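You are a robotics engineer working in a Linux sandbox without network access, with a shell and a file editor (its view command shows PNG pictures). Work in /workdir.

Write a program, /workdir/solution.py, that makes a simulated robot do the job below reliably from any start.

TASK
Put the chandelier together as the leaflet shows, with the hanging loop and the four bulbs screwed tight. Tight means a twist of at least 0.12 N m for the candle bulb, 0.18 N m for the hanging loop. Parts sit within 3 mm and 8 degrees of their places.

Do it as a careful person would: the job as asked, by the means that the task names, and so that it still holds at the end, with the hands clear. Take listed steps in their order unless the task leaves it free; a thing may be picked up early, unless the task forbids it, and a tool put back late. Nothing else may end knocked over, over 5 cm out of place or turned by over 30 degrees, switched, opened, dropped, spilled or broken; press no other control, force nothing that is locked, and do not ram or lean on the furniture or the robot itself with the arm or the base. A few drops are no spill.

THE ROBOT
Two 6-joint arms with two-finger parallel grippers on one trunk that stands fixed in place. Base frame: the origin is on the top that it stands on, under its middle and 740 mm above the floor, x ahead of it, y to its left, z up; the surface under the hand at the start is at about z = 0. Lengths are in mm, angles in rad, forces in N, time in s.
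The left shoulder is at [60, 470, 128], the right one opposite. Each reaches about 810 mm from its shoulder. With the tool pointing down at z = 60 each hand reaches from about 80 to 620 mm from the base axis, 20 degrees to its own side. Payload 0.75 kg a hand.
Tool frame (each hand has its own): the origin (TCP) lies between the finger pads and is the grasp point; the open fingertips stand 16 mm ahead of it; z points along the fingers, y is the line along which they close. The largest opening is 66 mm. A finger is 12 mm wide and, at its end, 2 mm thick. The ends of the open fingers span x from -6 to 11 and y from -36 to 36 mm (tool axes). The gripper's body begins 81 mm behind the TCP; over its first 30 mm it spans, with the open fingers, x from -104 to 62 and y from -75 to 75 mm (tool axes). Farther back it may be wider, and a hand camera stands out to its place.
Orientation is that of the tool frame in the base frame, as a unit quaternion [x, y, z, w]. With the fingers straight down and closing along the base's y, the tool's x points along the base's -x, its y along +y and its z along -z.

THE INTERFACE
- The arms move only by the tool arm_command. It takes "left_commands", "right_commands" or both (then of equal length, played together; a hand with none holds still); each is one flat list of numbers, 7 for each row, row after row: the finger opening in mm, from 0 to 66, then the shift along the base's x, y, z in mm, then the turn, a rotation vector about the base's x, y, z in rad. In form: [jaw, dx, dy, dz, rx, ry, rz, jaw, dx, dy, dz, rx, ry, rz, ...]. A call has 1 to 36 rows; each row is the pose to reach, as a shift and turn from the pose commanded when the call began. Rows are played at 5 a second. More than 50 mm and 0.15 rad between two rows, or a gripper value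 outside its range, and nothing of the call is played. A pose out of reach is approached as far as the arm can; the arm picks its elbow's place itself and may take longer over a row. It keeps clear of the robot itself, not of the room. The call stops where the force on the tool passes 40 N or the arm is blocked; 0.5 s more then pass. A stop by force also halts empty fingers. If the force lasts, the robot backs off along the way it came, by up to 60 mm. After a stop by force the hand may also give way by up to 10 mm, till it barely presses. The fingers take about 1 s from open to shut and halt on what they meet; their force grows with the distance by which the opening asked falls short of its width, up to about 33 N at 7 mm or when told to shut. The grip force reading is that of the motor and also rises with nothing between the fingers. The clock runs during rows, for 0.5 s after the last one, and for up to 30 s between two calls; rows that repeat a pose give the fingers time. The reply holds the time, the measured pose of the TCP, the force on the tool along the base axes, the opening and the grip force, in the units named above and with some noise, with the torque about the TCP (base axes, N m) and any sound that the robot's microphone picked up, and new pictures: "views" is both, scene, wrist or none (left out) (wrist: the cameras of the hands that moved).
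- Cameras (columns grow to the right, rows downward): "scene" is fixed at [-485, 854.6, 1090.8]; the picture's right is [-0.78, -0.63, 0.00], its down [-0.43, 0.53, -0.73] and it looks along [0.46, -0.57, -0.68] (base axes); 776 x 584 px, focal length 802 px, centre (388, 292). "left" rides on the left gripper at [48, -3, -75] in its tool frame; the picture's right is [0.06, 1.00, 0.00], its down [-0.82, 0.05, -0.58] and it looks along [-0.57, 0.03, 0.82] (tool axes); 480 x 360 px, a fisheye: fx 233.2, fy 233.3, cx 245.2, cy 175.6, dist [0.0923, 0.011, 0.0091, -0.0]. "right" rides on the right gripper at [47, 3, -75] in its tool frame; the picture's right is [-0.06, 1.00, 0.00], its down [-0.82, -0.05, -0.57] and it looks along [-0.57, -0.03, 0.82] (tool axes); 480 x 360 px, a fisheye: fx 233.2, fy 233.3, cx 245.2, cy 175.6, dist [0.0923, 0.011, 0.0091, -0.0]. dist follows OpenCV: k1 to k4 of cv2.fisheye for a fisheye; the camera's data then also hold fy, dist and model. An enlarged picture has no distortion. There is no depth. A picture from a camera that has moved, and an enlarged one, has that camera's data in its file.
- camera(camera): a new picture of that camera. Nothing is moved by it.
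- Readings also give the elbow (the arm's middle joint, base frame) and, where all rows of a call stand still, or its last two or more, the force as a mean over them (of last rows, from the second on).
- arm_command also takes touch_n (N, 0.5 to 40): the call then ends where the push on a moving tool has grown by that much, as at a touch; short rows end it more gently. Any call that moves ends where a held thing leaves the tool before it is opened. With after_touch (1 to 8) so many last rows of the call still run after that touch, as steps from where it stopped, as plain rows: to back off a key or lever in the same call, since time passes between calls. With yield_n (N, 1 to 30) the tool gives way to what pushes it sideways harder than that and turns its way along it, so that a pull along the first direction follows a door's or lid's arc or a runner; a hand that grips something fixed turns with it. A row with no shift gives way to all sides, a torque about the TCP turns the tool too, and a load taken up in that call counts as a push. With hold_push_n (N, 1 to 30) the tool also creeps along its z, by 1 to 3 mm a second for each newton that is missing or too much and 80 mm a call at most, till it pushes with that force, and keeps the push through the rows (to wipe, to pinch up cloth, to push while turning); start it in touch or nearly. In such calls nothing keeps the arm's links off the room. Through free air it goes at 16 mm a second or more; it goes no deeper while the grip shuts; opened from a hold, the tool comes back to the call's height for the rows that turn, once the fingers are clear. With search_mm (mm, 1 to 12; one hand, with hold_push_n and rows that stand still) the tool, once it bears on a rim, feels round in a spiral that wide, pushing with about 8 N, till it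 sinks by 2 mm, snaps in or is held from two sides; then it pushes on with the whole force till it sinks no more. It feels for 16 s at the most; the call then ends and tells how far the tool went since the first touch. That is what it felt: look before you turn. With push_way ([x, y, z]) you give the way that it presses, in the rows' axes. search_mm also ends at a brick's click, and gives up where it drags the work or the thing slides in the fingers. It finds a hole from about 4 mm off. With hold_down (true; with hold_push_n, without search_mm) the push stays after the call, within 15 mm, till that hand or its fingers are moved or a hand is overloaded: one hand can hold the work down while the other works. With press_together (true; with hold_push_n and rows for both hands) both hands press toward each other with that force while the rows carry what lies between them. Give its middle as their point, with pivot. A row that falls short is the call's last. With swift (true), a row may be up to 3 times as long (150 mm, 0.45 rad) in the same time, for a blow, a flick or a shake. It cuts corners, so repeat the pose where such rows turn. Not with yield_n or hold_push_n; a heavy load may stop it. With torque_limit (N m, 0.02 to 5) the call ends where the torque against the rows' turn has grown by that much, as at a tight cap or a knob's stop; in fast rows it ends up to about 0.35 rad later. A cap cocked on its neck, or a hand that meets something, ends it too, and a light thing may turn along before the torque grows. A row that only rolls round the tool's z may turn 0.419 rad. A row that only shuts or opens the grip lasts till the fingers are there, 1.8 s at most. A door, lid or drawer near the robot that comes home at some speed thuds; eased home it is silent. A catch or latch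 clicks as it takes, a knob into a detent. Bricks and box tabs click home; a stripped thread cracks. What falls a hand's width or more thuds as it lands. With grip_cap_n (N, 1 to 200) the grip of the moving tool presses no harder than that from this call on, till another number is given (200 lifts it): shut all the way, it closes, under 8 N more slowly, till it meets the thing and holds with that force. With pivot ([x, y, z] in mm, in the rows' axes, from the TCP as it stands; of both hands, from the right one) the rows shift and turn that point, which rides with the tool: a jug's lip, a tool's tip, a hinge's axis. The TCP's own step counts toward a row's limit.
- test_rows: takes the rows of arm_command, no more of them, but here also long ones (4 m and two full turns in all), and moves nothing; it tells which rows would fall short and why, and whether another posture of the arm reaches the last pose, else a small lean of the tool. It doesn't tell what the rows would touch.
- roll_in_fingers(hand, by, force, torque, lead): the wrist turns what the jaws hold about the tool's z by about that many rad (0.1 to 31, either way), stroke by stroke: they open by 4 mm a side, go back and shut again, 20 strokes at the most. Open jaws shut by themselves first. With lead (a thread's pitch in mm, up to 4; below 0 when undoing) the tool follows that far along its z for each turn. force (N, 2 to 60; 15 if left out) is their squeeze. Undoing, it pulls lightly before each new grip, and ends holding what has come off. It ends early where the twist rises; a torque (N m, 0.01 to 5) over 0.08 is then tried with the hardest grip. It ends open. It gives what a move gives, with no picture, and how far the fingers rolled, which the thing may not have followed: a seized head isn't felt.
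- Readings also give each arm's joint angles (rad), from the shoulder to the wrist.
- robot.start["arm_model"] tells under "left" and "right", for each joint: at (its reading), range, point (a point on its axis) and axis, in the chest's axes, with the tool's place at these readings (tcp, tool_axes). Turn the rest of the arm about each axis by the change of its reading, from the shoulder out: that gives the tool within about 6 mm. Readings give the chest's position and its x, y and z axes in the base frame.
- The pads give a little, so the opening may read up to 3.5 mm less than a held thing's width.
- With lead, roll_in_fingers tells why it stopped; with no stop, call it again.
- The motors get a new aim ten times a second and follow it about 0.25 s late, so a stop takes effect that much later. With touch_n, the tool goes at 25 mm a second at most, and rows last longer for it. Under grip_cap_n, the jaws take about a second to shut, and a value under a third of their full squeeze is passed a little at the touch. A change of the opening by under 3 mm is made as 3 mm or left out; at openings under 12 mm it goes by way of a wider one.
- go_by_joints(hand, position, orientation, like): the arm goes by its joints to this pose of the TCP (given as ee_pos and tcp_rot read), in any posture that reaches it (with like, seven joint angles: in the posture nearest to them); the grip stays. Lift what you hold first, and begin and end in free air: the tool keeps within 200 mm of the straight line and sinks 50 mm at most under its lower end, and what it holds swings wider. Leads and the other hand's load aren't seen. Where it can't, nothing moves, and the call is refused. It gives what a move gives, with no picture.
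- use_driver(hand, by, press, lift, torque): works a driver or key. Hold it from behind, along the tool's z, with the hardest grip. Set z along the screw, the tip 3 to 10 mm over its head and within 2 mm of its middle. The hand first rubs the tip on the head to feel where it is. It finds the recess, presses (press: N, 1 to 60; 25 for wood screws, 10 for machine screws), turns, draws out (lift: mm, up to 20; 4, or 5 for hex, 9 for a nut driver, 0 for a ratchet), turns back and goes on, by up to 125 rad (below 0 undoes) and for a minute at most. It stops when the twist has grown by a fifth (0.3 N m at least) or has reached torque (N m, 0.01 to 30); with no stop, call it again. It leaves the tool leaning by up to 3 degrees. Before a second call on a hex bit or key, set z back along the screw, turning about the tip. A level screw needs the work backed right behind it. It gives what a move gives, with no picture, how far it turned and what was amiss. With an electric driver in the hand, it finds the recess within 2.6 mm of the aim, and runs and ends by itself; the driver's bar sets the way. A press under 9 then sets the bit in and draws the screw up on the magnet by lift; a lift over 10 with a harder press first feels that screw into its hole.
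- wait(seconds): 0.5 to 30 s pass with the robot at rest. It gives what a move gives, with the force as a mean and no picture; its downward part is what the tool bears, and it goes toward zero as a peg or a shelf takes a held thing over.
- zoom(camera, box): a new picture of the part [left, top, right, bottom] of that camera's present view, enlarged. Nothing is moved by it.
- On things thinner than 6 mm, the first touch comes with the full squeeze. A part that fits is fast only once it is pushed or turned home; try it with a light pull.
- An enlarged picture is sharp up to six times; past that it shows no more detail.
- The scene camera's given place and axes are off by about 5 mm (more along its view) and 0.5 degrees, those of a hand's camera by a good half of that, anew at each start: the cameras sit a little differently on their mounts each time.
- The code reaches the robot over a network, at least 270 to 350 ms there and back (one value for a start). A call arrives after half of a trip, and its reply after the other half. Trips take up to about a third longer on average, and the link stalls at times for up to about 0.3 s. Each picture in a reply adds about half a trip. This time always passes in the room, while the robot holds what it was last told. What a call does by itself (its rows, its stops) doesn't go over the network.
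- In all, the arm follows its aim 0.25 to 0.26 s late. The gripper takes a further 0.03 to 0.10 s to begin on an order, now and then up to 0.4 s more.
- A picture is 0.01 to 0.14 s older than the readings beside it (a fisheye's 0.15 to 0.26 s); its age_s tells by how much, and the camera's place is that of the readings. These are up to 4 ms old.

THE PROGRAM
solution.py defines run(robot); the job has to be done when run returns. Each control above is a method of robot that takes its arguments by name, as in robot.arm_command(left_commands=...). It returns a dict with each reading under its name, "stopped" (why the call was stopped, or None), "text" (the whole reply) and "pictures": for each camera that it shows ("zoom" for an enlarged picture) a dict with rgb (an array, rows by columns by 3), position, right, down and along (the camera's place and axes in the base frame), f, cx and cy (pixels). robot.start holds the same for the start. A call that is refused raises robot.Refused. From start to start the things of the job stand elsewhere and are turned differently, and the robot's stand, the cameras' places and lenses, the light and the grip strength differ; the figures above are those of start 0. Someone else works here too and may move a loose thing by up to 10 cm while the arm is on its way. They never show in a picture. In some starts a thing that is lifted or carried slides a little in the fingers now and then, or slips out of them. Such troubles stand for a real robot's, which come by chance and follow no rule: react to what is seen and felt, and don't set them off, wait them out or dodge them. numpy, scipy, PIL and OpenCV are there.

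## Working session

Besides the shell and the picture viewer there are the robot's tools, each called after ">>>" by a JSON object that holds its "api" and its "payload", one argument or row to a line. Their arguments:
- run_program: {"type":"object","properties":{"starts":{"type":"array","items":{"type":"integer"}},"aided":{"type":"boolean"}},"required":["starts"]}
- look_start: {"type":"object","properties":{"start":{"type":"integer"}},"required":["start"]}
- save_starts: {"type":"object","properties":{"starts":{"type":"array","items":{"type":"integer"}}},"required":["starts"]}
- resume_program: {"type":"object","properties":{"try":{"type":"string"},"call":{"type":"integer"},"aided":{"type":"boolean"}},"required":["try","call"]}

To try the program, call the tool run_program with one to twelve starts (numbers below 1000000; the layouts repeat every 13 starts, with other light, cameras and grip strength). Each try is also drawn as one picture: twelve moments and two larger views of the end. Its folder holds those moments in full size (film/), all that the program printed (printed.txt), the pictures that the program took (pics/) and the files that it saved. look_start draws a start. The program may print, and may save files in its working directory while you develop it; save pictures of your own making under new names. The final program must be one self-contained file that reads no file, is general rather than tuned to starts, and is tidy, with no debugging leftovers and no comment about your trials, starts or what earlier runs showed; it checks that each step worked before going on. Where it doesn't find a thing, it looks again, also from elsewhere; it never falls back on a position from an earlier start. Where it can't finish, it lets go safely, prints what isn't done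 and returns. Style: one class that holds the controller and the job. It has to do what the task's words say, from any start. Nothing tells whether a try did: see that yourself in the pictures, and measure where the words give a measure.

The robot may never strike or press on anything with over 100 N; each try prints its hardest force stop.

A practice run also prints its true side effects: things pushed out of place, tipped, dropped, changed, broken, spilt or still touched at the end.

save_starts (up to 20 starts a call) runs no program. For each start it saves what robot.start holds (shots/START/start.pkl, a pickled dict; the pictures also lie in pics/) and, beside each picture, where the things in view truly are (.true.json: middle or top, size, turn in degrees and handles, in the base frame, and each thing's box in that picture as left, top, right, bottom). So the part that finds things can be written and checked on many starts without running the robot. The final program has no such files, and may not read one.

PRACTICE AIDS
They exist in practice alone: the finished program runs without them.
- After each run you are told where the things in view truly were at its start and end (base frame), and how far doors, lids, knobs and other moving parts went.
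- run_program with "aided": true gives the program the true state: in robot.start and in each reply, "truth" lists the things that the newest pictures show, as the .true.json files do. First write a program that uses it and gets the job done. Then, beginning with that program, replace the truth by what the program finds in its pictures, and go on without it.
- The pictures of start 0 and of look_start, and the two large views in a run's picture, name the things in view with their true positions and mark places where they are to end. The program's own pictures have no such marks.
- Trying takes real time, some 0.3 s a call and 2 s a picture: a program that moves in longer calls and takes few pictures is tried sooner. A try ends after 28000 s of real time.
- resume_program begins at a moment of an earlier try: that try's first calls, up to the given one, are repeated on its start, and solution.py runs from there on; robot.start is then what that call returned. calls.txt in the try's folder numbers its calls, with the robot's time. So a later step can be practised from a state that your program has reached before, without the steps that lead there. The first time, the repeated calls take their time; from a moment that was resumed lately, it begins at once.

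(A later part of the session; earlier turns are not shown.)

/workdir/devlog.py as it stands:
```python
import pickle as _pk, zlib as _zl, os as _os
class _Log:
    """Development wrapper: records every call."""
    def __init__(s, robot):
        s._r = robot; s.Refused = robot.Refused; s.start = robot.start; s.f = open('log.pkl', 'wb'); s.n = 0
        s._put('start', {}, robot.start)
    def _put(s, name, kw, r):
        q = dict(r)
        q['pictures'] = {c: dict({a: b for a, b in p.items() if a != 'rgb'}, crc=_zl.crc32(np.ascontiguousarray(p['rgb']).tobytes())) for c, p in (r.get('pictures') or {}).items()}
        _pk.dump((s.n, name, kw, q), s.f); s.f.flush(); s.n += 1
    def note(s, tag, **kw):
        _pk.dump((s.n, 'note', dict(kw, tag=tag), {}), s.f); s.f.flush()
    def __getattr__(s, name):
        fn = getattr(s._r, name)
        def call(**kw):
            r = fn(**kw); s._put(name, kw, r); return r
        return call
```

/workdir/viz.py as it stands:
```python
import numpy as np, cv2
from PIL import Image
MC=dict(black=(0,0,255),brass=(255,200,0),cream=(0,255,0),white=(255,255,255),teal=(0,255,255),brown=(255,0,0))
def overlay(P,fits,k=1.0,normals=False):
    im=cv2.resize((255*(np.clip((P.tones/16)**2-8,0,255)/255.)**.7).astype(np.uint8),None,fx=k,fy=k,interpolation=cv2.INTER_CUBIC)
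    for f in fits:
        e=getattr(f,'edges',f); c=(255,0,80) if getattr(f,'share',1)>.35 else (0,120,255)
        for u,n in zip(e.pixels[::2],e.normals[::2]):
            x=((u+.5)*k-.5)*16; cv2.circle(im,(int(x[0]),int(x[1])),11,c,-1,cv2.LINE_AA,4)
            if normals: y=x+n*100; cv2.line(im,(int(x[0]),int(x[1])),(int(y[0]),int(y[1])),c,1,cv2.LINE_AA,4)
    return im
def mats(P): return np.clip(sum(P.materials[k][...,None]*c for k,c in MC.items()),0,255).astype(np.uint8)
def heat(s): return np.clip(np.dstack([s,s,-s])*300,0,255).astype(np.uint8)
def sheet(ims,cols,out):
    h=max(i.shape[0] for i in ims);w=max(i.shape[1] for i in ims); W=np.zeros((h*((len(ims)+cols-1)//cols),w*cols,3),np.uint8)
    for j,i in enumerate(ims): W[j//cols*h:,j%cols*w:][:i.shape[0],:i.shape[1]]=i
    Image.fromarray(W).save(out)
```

View /workdir/tmp/a.png

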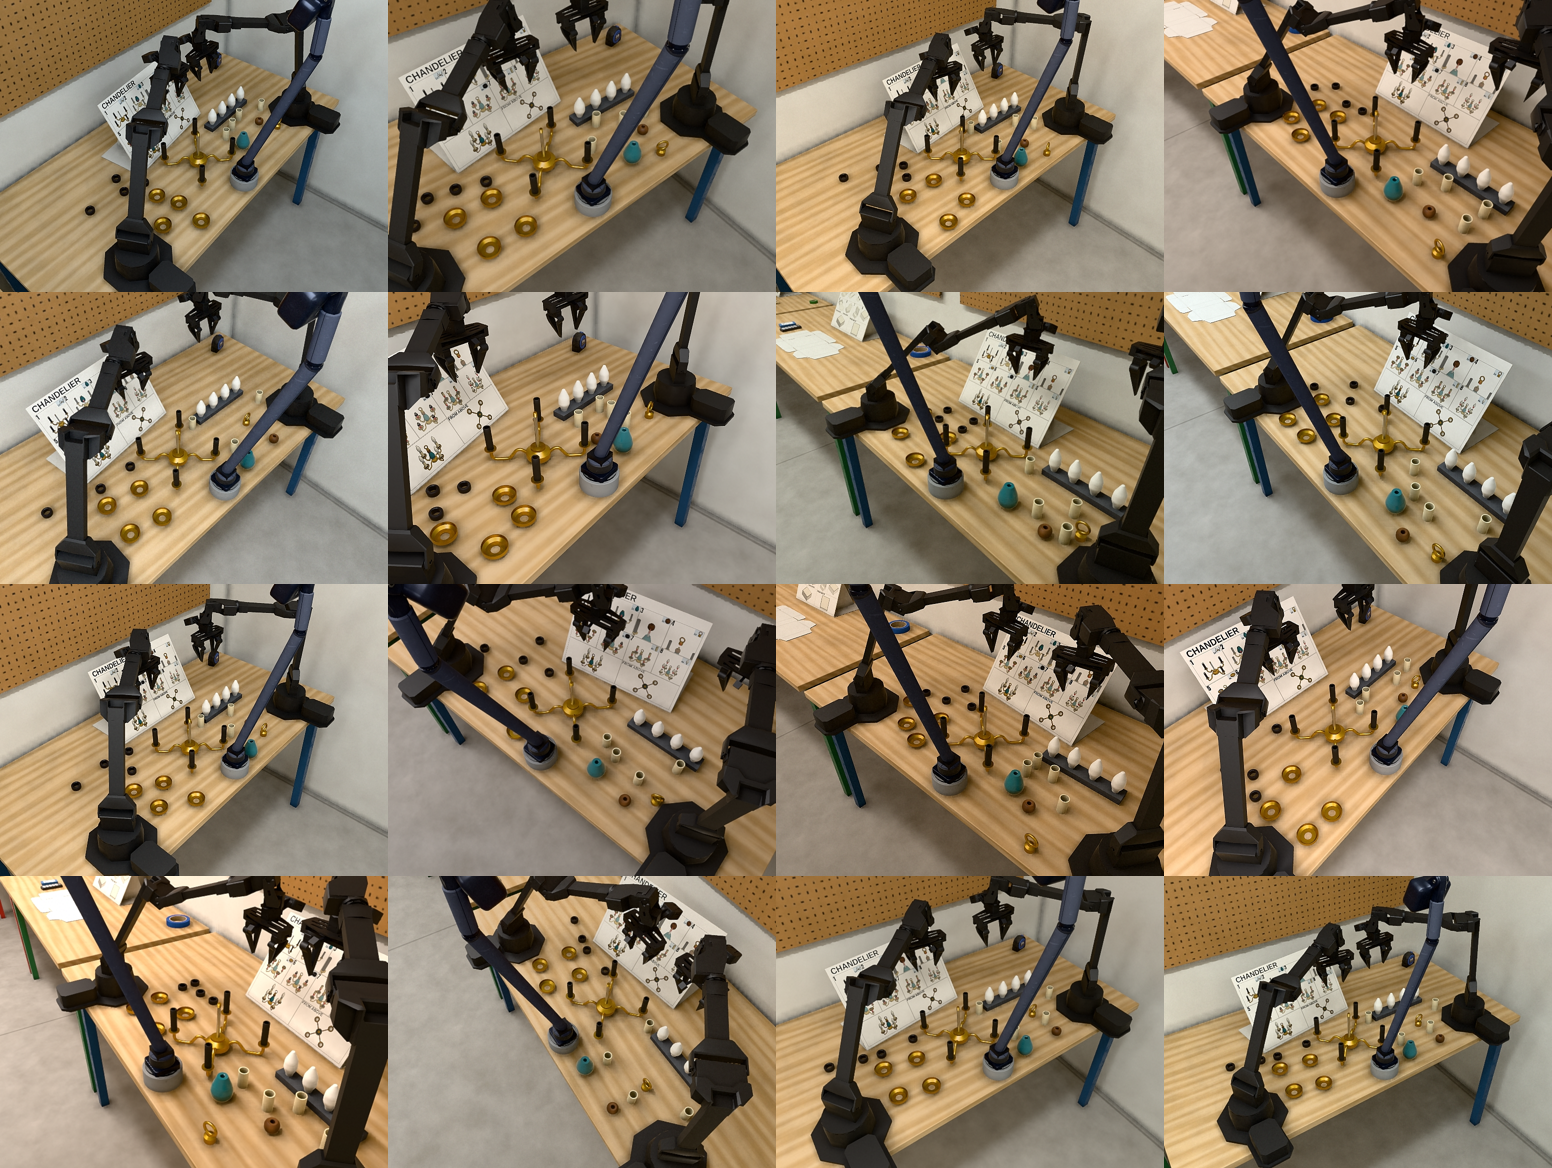

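```bash
cd /workdir && ls && wc -l src/* && cat build.sh && cat solution.py && cat devfull.py && cat src/p1* src/p2*
```

```text
__pycache__
build.sh
calls.py
core.py
devfull.py
devlog.py
devrun.py
devx.py
dv.py
e1.py
fit.py
jq.py
mont.py
old
ov.py
pics
plot.py
pr.sh
rd.py
replay.py
runs
shots
solution.py
src
start0
sub.py
tmp
viz.py
  107 src/p1_geometry.py
  146 src/p2_shapes.py
  253 src/p3_pictures.py
   33 src/p4_const.py
  231 src/p5_estimate.py
  232 src/p6_motion.py
  101 src/p7_survey.py
  345 src/p8_handle.py
   67 src/p9_job.py
 1515 total
#!/bin/bash
cd /workdir; cat src/p[0-9]_*.py > core.py
import sys; sys.path.insert(0,'/workdir')
from devfull import *
def run(robot): go(Full(robot))
"""dev wrapper for whole runs: compact log, overlays, snapshots for resume"""
import os; os.environ.setdefault('OMP_NUM_THREADS','1'); os.environ.setdefault('OPENBLAS_NUM_THREADS','1')
import sys,time,pickle,traceback; sys.path.insert(0,'/workdir')
from core import *
import viz
cv2.setNumThreads(1)
exec(open('/workdir/devlog.py').read())
np.set_printoptions(suppress=True,linewidth=200,precision=1)
NM={'drip dish':'dish','candle collar':'collar','candle sleeve':'sleeve','center vase':'vase','neck bead':'bead','candle bulb':'bulb'}
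class Full(Assembler):
    base=0
    def __init__(s,robot):
        s.np=0; s.init(robot); super().__init__(s.log)
    def init(s,robot):
        s.log=s.robot=_Log(robot); os.makedirs('ov',exist_ok=True); os.makedirs('st',exist_ok=True); s.f=open('dev.txt','w',buffering=1); s.truth=None; s.last=robot.start
    def p(s,*a): print(f'[{s.base+s.log.n-1}]',*a,file=s.f)
    def read(s,r):
        s.last=r
        if r.get('stopped'): s.p('  STOPPED',r['stopped'][:110])
        for l in r['text'].split('\n'):
            if 'sound' in l.lower() or 'heard' in l.lower(): s.p('  SOUND',l[:100])
        return super().read(r)
    def match(s,P,*a,**k):
        fits=super().match(P,*a,**k); s.np+=1
        viz.Image.fromarray(viz.overlay(P,fits)).save(f'ov/{s.np:03d}.jpg',quality=88)
        s.p(f'    pic {s.np}',P.arm.name[0],' '.join(f'{b.kind}:{b.seen:.2f}' for b in s.known() if b.in_view>0))
        return fits
    def take_picture(s,*a,**k):
        P=super().take_picture(*a,**k); return P
    def fr(s): return f'frame {s.frame.pose[:2,3]} {np.degrees(turn_vector(s.frame.pose[:3,:3])[2]):.1f}'
    def held(s,a):
        b=a.load; return f'held {apply(b.pose,GRIPS[b.kind].height*UP)} lean {np.arctan2(-b.pose[0,2],-b.pose[2,2]):.2f} w {a.opening} f {s.last[a.name+"_grasp_force"]}'
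    def survey(s):
        super().survey(); s.p('SURVEY',s.fr(),'leaflet',None if s.leaflet is None else s.leaflet[:2,3],[(b.kind,None if b.pose is None else b.pose[:2,3].round().tolist()) for b in s.parts],'t',s.last['clock'])
    def save(s,name):
        pickle.dump(dict({k:v for k,v in s.__dict__.items() if k not in('robot','log','f','last')},base=s.base+s.log.n-1),open(f'st/{name}.pkl','wb'))
    def complete(s,seat):
        k=[i for i,x in enumerate(s.seats) if x is seat][0]
        if seat.done: return
        s.save(k); s.p('STEP',k,seat.kind,'t',s.last.get('clock'),'cpu',round(time.process_time())); super().complete(seat)
    def pick(s,p):
        s.p(' pick',p.part.kind,p.arm.name,s.where(p.part)[:2,3],'lean',p.lean,'hd',round(np.degrees(p.heading)),'cost',round(p.cost,2)); super().pick(p); s.p(' picked',s.held(p.arm))
    def settle(s,a,goal,tol):
        n=s.log.n; super().settle(a,goal,tol); t=s.where(a); s.p('   settle',tol,'n',s.log.n-n,'err',apply(t,s.tip(a))-apply(goal,s.tip(a)),f'{np.linalg.norm(difference(t,goal)[3:]):.3f}')
    def watch(s,a,t):
        r=super().watch(a,t); s.p('  watch',r,a.name,s.where(a.camera)[:3,3]-t); return r
    def enter(s,a,seat,goal,eyes):
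        s.seat=seat; super().enter(a,seat,goal,eyes); s.p('  entered')
    def look_closely(s,arms,t,bodies):
        r=super().look_closely(arms,t,bodies); b=bodies[0]; txt=''
        if b.kind!='frame':
            P=inverse(s.frame.pose)@s.where(b); q=min((P[:3,3]-x.place[:3,3] for x in s.seats),key=np.linalg.norm); txt=f'{b.kind} at {q} tilt {np.degrees(P[:2,2])} '+(s.held(b.parent) if b.parent is not None and b.parent.kind=='hand' else '')
        s.p('   look',r,txt,s.fr(),'F',s.last[arms[0].name+'_contact_force']); return r
    def let_go(s,a,seat,*k):
        s.p('  let go at',s.where(a.load)[:3,3]-s.over(seat,seat.rest),'F',s.last[a.name+'_contact_force']); super().let_go(a,seat,*k)
    def screw(s,seat):
        s.save('screw%d'%[i for i,x in enumerate(s.seats) if x is seat][0]); s.p(' SCREW'); super().screw(seat)
    def drive(s,a,tools,*k,**o):
        r=super().drive(a,tools,*k,**o)
        if 'torque_limit' in o: s.p('  stroke',a.name,'q6',a.joints[5].round(2),'M',r[a.name+'_moment'],'F',r[a.name+'_contact_force'],'w',a.opening)
        return r
    def wind(s,a):
        m=super().wind(a); s.p('   wind',m); return m
    def recover(s,*a):
        s.p('SETBACK',sys.exc_info()[1]); s.save(f'setback{s.base+s.log.n-1}'); super().recover(*a)
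    def search(s,*a,**k):
        s.p(' search',[b.kind for b in s.missing()]); super().search(*a,**k); s.p(' searched, missing',[b.kind for b in s.missing()])
    def park(s,a,*k): s.p('  park',a.name); super().park(a,*k)
def restore(robot,path,cls=Full):
    A=cls.__new__(cls); A.__dict__.update(pickle.load(open(path,'rb'))); A.init(robot); A.survey=lambda: None; return A
def go(A):
    try: A.assemble()
    except Exception: traceback.print_exc(file=A.f); print(traceback.format_exc()[-600:])
    A.p('END t',A.last.get('clock'),'cpu',round(time.process_time()),'pics',A.np)
"""Puts the chandelier together with two arms and their hand cameras.

Every picture is matched against models of the parts. One Kalman filter turns the matches into the
places of the parts, their places in the fingers, and the errors of the joints and camera mounts.
Poses are 4 x 4 matrices in the base frame; lengths are in mm and angles in rad.
"""
from types import SimpleNamespace as Record

import cv2
import numpy as np
from scipy.linalg import block_diag
from scipy.ndimage import maximum_filter1d
from scipy.spatial.transform import Rotation

UP = np.array([0.0, 0.0, 1.0])


# ---------------------------------------------------------------- Poses

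def turn(vector):
    return Rotation.from_rotvec(vector).as_matrix()


def turn_vector(matrix):
    return Rotation.from_matrix(matrix).as_rotvec()


def unit(vectors):
    return vectors / np.linalg.norm(vectors, axis=-1, keepdims=True)


def pose(position=(0, 0, 0), axes=np.eye(3)):
    matrix = np.eye(4)
    matrix[:3, :3], matrix[:3, 3] = axes, position
    return matrix


def inverse(matrix):
    return pose(-matrix[:3, 3] @ matrix[:3, :3], matrix[:3, :3].T)


def apply(matrix, points):
    return np.asarray(points) @ matrix[:3, :3].T + matrix[:3, 3]


def raised(matrix, height):
    return pose(height * UP) @ matrix


def drawn_back(tool, height):
    """The tool drawn back along its fingers till it has risen by this height."""
    return tool @ pose(height / tool[2, 2] * UP)


def nudged(matrix, twist):
    """The pose shifted by twist[:3] and turned about its own origin by twist[3:]."""
    return pose(matrix[:3, 3] + twist[:3], turn(twist[3:]) @ matrix[:3, :3])


def difference(a, b):
    """The twist that takes pose b to pose a."""
    return np.r_[a[:3, 3] - b[:3, 3], turn_vector(a[:3, :3] @ b[:3, :3].T)]


def line(start, goal, step, swing=0.1):
    """Evenly spaced poses from start to goal, the start left out."""
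    twist = difference(goal, start)
    count = int(max(np.linalg.norm(twist[:3]) / step, np.linalg.norm(twist[3:]) / swing)) + 1
    return [nudged(start, twist * (k + 1) / count) for k in range(count)]


def carry(lever):
    """Maps the twist of a point to that of another point on the same body, 'lever' away."""
    matrix = np.eye(6)
    matrix[:3, 3:] = np.cross(np.eye(3), lever).T
    return matrix


def hand_axes(heading, lean):
    """Tool axes with the camera facing 'heading' and the fingers leaning that way from straight down."""
    return turn(heading * UP) @ turn([0, -lean, 0]) @ np.diag([-1.0, 1.0, -1.0])


def forward(arm, joints):
    """The tool's pose at these joint angles, its Jacobian and a point on each joint's axis."""
    link, axes, points = np.eye(4), [], []
    for point, axis, rotation in zip(arm.points, arm.axes, turn(arm.axes * (joints - arm.at)[:, None])):
        axes.append(link[:3, :3] @ axis)
        points.append(apply(link, point))
        link = link @ pose(point - rotation @ point, rotation)
    tool, axes, points = link @ arm.home, np.array(axes), np.array(points)
    return tool, np.vstack([np.cross(axes, tool[:3, 3] - points).T, axes.T]), points


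def solve(arm, tool, joints):
    """The joint angles for this pose of the tool, in the posture nearest to the given ones."""
    weights = np.array([1, 1, 1, 200, 200, 200])
    for _ in range(40):
        reached, jacobian, _ = forward(arm, joints)
        miss, jacobian = weights * difference(tool, reached), weights[:, None] * jacobian
        if np.linalg.norm(miss) < 0.01:
            break
        step = np.linalg.solve(jacobian.T @ jacobian + 4 * np.eye(6), jacobian.T @ miss)
        joints = joints + step * min(1, 0.4 / np.abs(step).max())
    return joints


# ---------------------------------------------------------------- Shapes

def turned(material, section, place=np.eye(4)):
    """A piece that is round about its z. The section is a loop of (radius, height, sharp edge)."""
    section = np.array(section, float)
    corners, sharp = section[:, :2], section[:, 2] > 0
    sides = np.roll(corners, -1, axis=0) - corners
    normals = unit(sides[:, ::-1] * [1, -1])
    before = np.roll(normals, 1, axis=0)
    outward = (before + normals) / (1 + (before * normals).sum(1, keepdims=True))
    middle = (corners[:, 1].min() + corners[:, 1].max()) / 2
    around = np.arange(8) * np.pi / 4
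    rims = [(corners[:, 0].max() * np.cos(a), corners[:, 0].max() * np.sin(a), z)
            for a in around for z in (corners[:, 1].min(), corners[:, 1].max())]
    return Record(material=material, place=place, rims=np.array(rims), corners=corners, sharp=sharp, sides=sides, normals=normals,
                  core=corners - 0.15 * outward * np.where(corners[:, :1] > 0, 1, [0, 1]), middle=middle * UP,
                  size=np.linalg.norm(corners - [0, middle], axis=1).max())


def hides(piece, points, eye):
    """Which of the points the piece hides from the eye, all in the piece's own axes."""
    way = eye - points
    (r, z), (dr, dz) = piece.core.T, (np.roll(piece.core, -1, axis=0) - piece.core).T
    dz = np.where(np.abs(dz) < 1e-3, 1e-3, dz)
    rise = np.where(np.abs(way[:, 2:]) < 1e-2, 1e-2, way[:, 2:])
    slant = way[:, :2] / rise
    level = points[:, None, :2] + slant[:, None] * (z - points[:, 2:])[..., None]
    drift = slant[:, None] * dz[:, None]
    a = (drift ** 2).sum(-1) - dr ** 2 + 1e-12
    b = (level * drift).sum(-1) - r * dr
    square = b ** 2 - a * ((level ** 2).sum(-1) - r ** 2)
    hidden = np.zeros(len(points), bool)
    for sign in (-1, 1):
        share = (sign * np.sqrt(np.maximum(square, 0)) - b) / a
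        ahead = (z + share * dz - points[:, 2:]) / rise
        hidden |= ((square > 0) & (share >= 0) & (share <= 1) & (ahead > 0) & (ahead < 1)).any(1)
    return hidden


def outline(piece, eye, spacing):
    """The edges that the eye sees, in the piece's own axes: points, their outward normals square
    to the line of sight, and whether the background lies beyond them."""
    distance, heading = np.hypot(eye[0], eye[1]), np.arctan2(eye[1], eye[0])
    lean = distance * piece.normals[:, 0]
    offset = (piece.normals * (piece.corners - [0, eye[2]])).sum(1)
    rows = []
    for i, (r, z) in enumerate(piece.corners):
        if r > 0:
            count = int(np.clip(2 * np.pi * r / spacing, 12, 120))
            angle = (np.arange(count) + 0.5) * 2 * np.pi / count
            faces = [lean[k] * np.cos(angle) > offset[k] for k in (i - 1, i)]
            convex = piece.sides[i - 1] @ piece.normals[i] > 0
            angle = angle[(faces[0] != faces[1]) & convex | faces[0] & faces[1] & piece.sharp[i]]
            rim = [r, z, *(piece.normals[i - 1] + piece.normals[i]), 0, 1, 0]
            rows += [[a, *rim] for a in angle]
        if lean[i] > abs(offset[i]):
            count = int(np.linalg.norm(piece.sides[i]) / spacing + 0.5)
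            angle, flank = np.arccos(offset[i] / lean[i]), [*piece.normals[i], piece.sides[i, 0], 0, piece.sides[i, 1]]
            rows += [[a, *(piece.corners[i] + (k + 0.5) / count * piece.sides[i]), *flank]
                     for k in range(count) for a in (-angle, angle)]
    angle, r, z, out_r, out_z, way_r, way_around, way_z = np.reshape(rows, (-1, 8)).T[..., None]
    radial = np.hstack([np.cos(angle + heading), np.sin(angle + heading), 0 * angle])
    points = r * radial + z * UP
    normals = unit(np.cross(points - eye, way_r * radial + way_around * np.cross(UP, radial) + way_z * UP))
    normals *= np.where((normals * (out_r * radial + out_z * UP)).sum(1, keepdims=True) < 0, -1, 1)
    seen = ~hides(piece, points, eye)
    points, normals = points[seen], normals[seen]
    return points, normals, ~hides(piece, eye + 3 * (points + 0.6 * normals - eye), eye)


POSTS = [pose((88.39 * x, 88.39 * y, 0)) for x, y in ((1, 1), (-1, 1), (-1, -1), (1, -1))]
SHOULDER, POST_TOP, ROD_TOP = 42.0, 113.0, 150.7
HUB = turned("brass", [(0, 0, 0), (27, 0, 0), (33.3, 10, 1), (33.3, 25.5, 1), (19, 36, 0), (20, 36, 1),
                       (20, SHOULDER, 1), (0, SHOULDER, 0)])
POST = [(0, SHOULDER, 0), (9.5, SHOULDER, 1), (9.5, POST_TOP - 1, 0), (8.5, POST_TOP, 0), (7.2, POST_TOP, 0),
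        (6.2, POST_TOP - 1, 1), (6.2, POST_TOP - 15, 0), (0, POST_TOP - 15, 0)]
FLANGE = [(0, SHOULDER - 3, 0), (16, SHOULDER - 3, 1), (16, SHOULDER, 1), (0, SHOULDER, 0)]
RING = [(16 + 3.45 * np.cos(a), 3.45 * np.sin(a), 0) for a in np.arange(12) * np.pi / 6]
PIECES = {
    "frame": [HUB, *[turned("black", POST, place) for place in POSTS],
              *[turned("brass", FLANGE, place) for place in POSTS],
              turned(None, [(0, SHOULDER, 0), (5, SHOULDER, 0), (5, 138, 0), (0, 138, 0)]),
              turned("brass", [(0, 138, 0), (5, 138, 1), (5, ROD_TOP - 1.5, 1), (3.9, ROD_TOP, 1), (0, ROD_TOP, 0)])],
    "vase": [turned("teal", [(5.5, 0, 0), (18, 0, 0), (24.3, 8, 0), (27.2, 16, 0), (27.1, 26, 0), (24.4, 38, 0),
                             (18.7, 52, 0), (13, 68, 1), (6.5, 68, 1), (5.5, 67, 1)])],
    "bead": [turned("brown", [(5.5, 0, 0), (11, 0, 0), (15.9, 5, 0), (17.3, 11, 0), (17.3, 17, 0), (15.9, 23, 0),
                              (11, 28, 1), (6.6, 28, 1), (5.5, 26.9, 1)])],
    "loop": [turned("brass", [(0, 0, 0), (13.4, 0, 1), (13.4, 15, 1), (8, 20, 1), (0, 20, 0)]),
             turned("brass", RING, pose((0, 0, 36), turn([np.pi / 2, 0, 0])))],
    "dish": [turned("brass", [(10.2, 0, 0), (21.5, 0, 1), (29, 7.5, 1), (29, 17, 1), (27.8, 17, 0), (27.8, 8.5, 1),
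                              (21, 2.3, 1), (10.2, 2.3, 0)])],
    "collar": [turned("black", [(10.1, 0, 0), (15, 0, 0), (16.2, 2.3, 0), (16.2, 13.7, 0), (15, 16, 1), (11, 16, 1),
                                (10.1, 15.1, 1)])],
    "sleeve": [turned("cream", [(10.6, 0, 0), (13, 0, 1), (13, 50, 1), (10.6, 50, 1)])],
    "bulb": [turned("white", [(0, 13.5, 0), (8.8, 13.5, 1), (10.6, 21.4, 0), (14.9, 31.4, 0), (16.8, 36.4, 0),
                              (17.5, 43.4, 0), (16.3, 59.4, 0), (10.8, 73.4, 0), (4.6, 86.3, 0), (2.5, 88, 0), (0, 88, 0)]),
             turned("white", [(0, 0, 0), (3, 0, 0), (5.65, 2.5, 0), (5.65, 13.5, 0), (0, 13.5, 0)])],
}
COUNTS = {"bulb": 4, "vase": 1, "dish": 4, "loop": 1, "bead": 1, "collar": 4, "sleeve": 4}
IN_RACK = 6.0

# How each kind is held: its width, the height on it that is gripped, where that lies in the tool's axes,
# the force, and how far above its seat it is let go.
GRIPS = {
    "vase": Record(width=54.4, height=23, point=(2, 0, 10), force=25, drop=1),
    "bead": Record(width=34.6, height=14, point=(2, 0, 7), force=25, drop=1),
    "loop": Record(width=26.8, height=10, point=(0.5, 0, 10.5), force=30, drop=-1),
    "dish": Record(width=58.0, height=12, point=(2, 0, 7.5), force=22, drop=1),
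    "collar": Record(width=32.4, height=10, point=(2, 0, 9.5), force=25, drop=7),
    "sleeve": Record(width=26.0, height=34, point=(2, 0, 4), force=15, drop=1),
    "bulb": Record(width=35.0, height=45, point=(0.5, 0, 4), force=22, drop=-1),
    "post": Record(width=19.0, height=90, point=(2, 0, 4), force=20, drop=0),
}

# The threads: the height of the part when it is screwed home, the pitch, and in N m the rise of the twist
# that ends a stroke and the twist that the part is then given, well over the 0.18 and 0.12 asked for.
THREADS = {"loop": Record(home=138.0, pitch=1.5, stop=0.25, twist=0.34),
           "bulb": Record(home=98.0, pitch=2.54, stop=0.17, twist=0.22)}

# The leaflet's steps: the kind of part, the rod or post, the height where it enters, the height where it rests.
STEPS = ([(kind, np.eye(4), ROD_TOP, rest) for kind, rest in (("vase", 42), ("bead", 110), ("loop", 145.7))]
         + [(kind, post, POST_TOP, rest) for kind, rest in (("dish", 42), ("collar", 44.3), ("sleeve", 60.3), ("bulb", 106))
            for post in POSTS])
LEAFLET = Record(width=420.0, length=297.0, slope=np.radians(50))

# A cone around a finger, from its tip backward, for when the other hand's camera sees it.
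FINGER_CONE = turned(None, [(0, 0, 0), (6, 0, 0), (26, 76, 0), (0, 76, 0)])

# The outline of a finger as its camera sees it, in the tool's axes, with y counted from its face.
FINGER = np.array([(12.8, 18, -14), (7.2, 3.2, 16), (7.2, 0, 16), (-2.25, 0, 16), (-21.1, 5.4, -34)])


def finger_outline(side, opening):
    return (FINGER + [0, opening / 2, 0]) * [1, side, 1]


def behind_fingers(points, eye, opening):
    """Which of the points a finger hides from the eye, all in the tool's axes."""
    rays, hidden = unit(points - eye), np.zeros(len(points), bool)
    for side in (-1, 1):
        corners = finger_outline(side, opening) - eye
        borders = side * unit(np.cross(corners[[1, 3, 4]], corners[[0, 2, 3]]))
        hidden |= (rays @ borders.T > -0.012).all(1) & (side * points[:, 1] > opening / 2 - 3)
    return hidden
```

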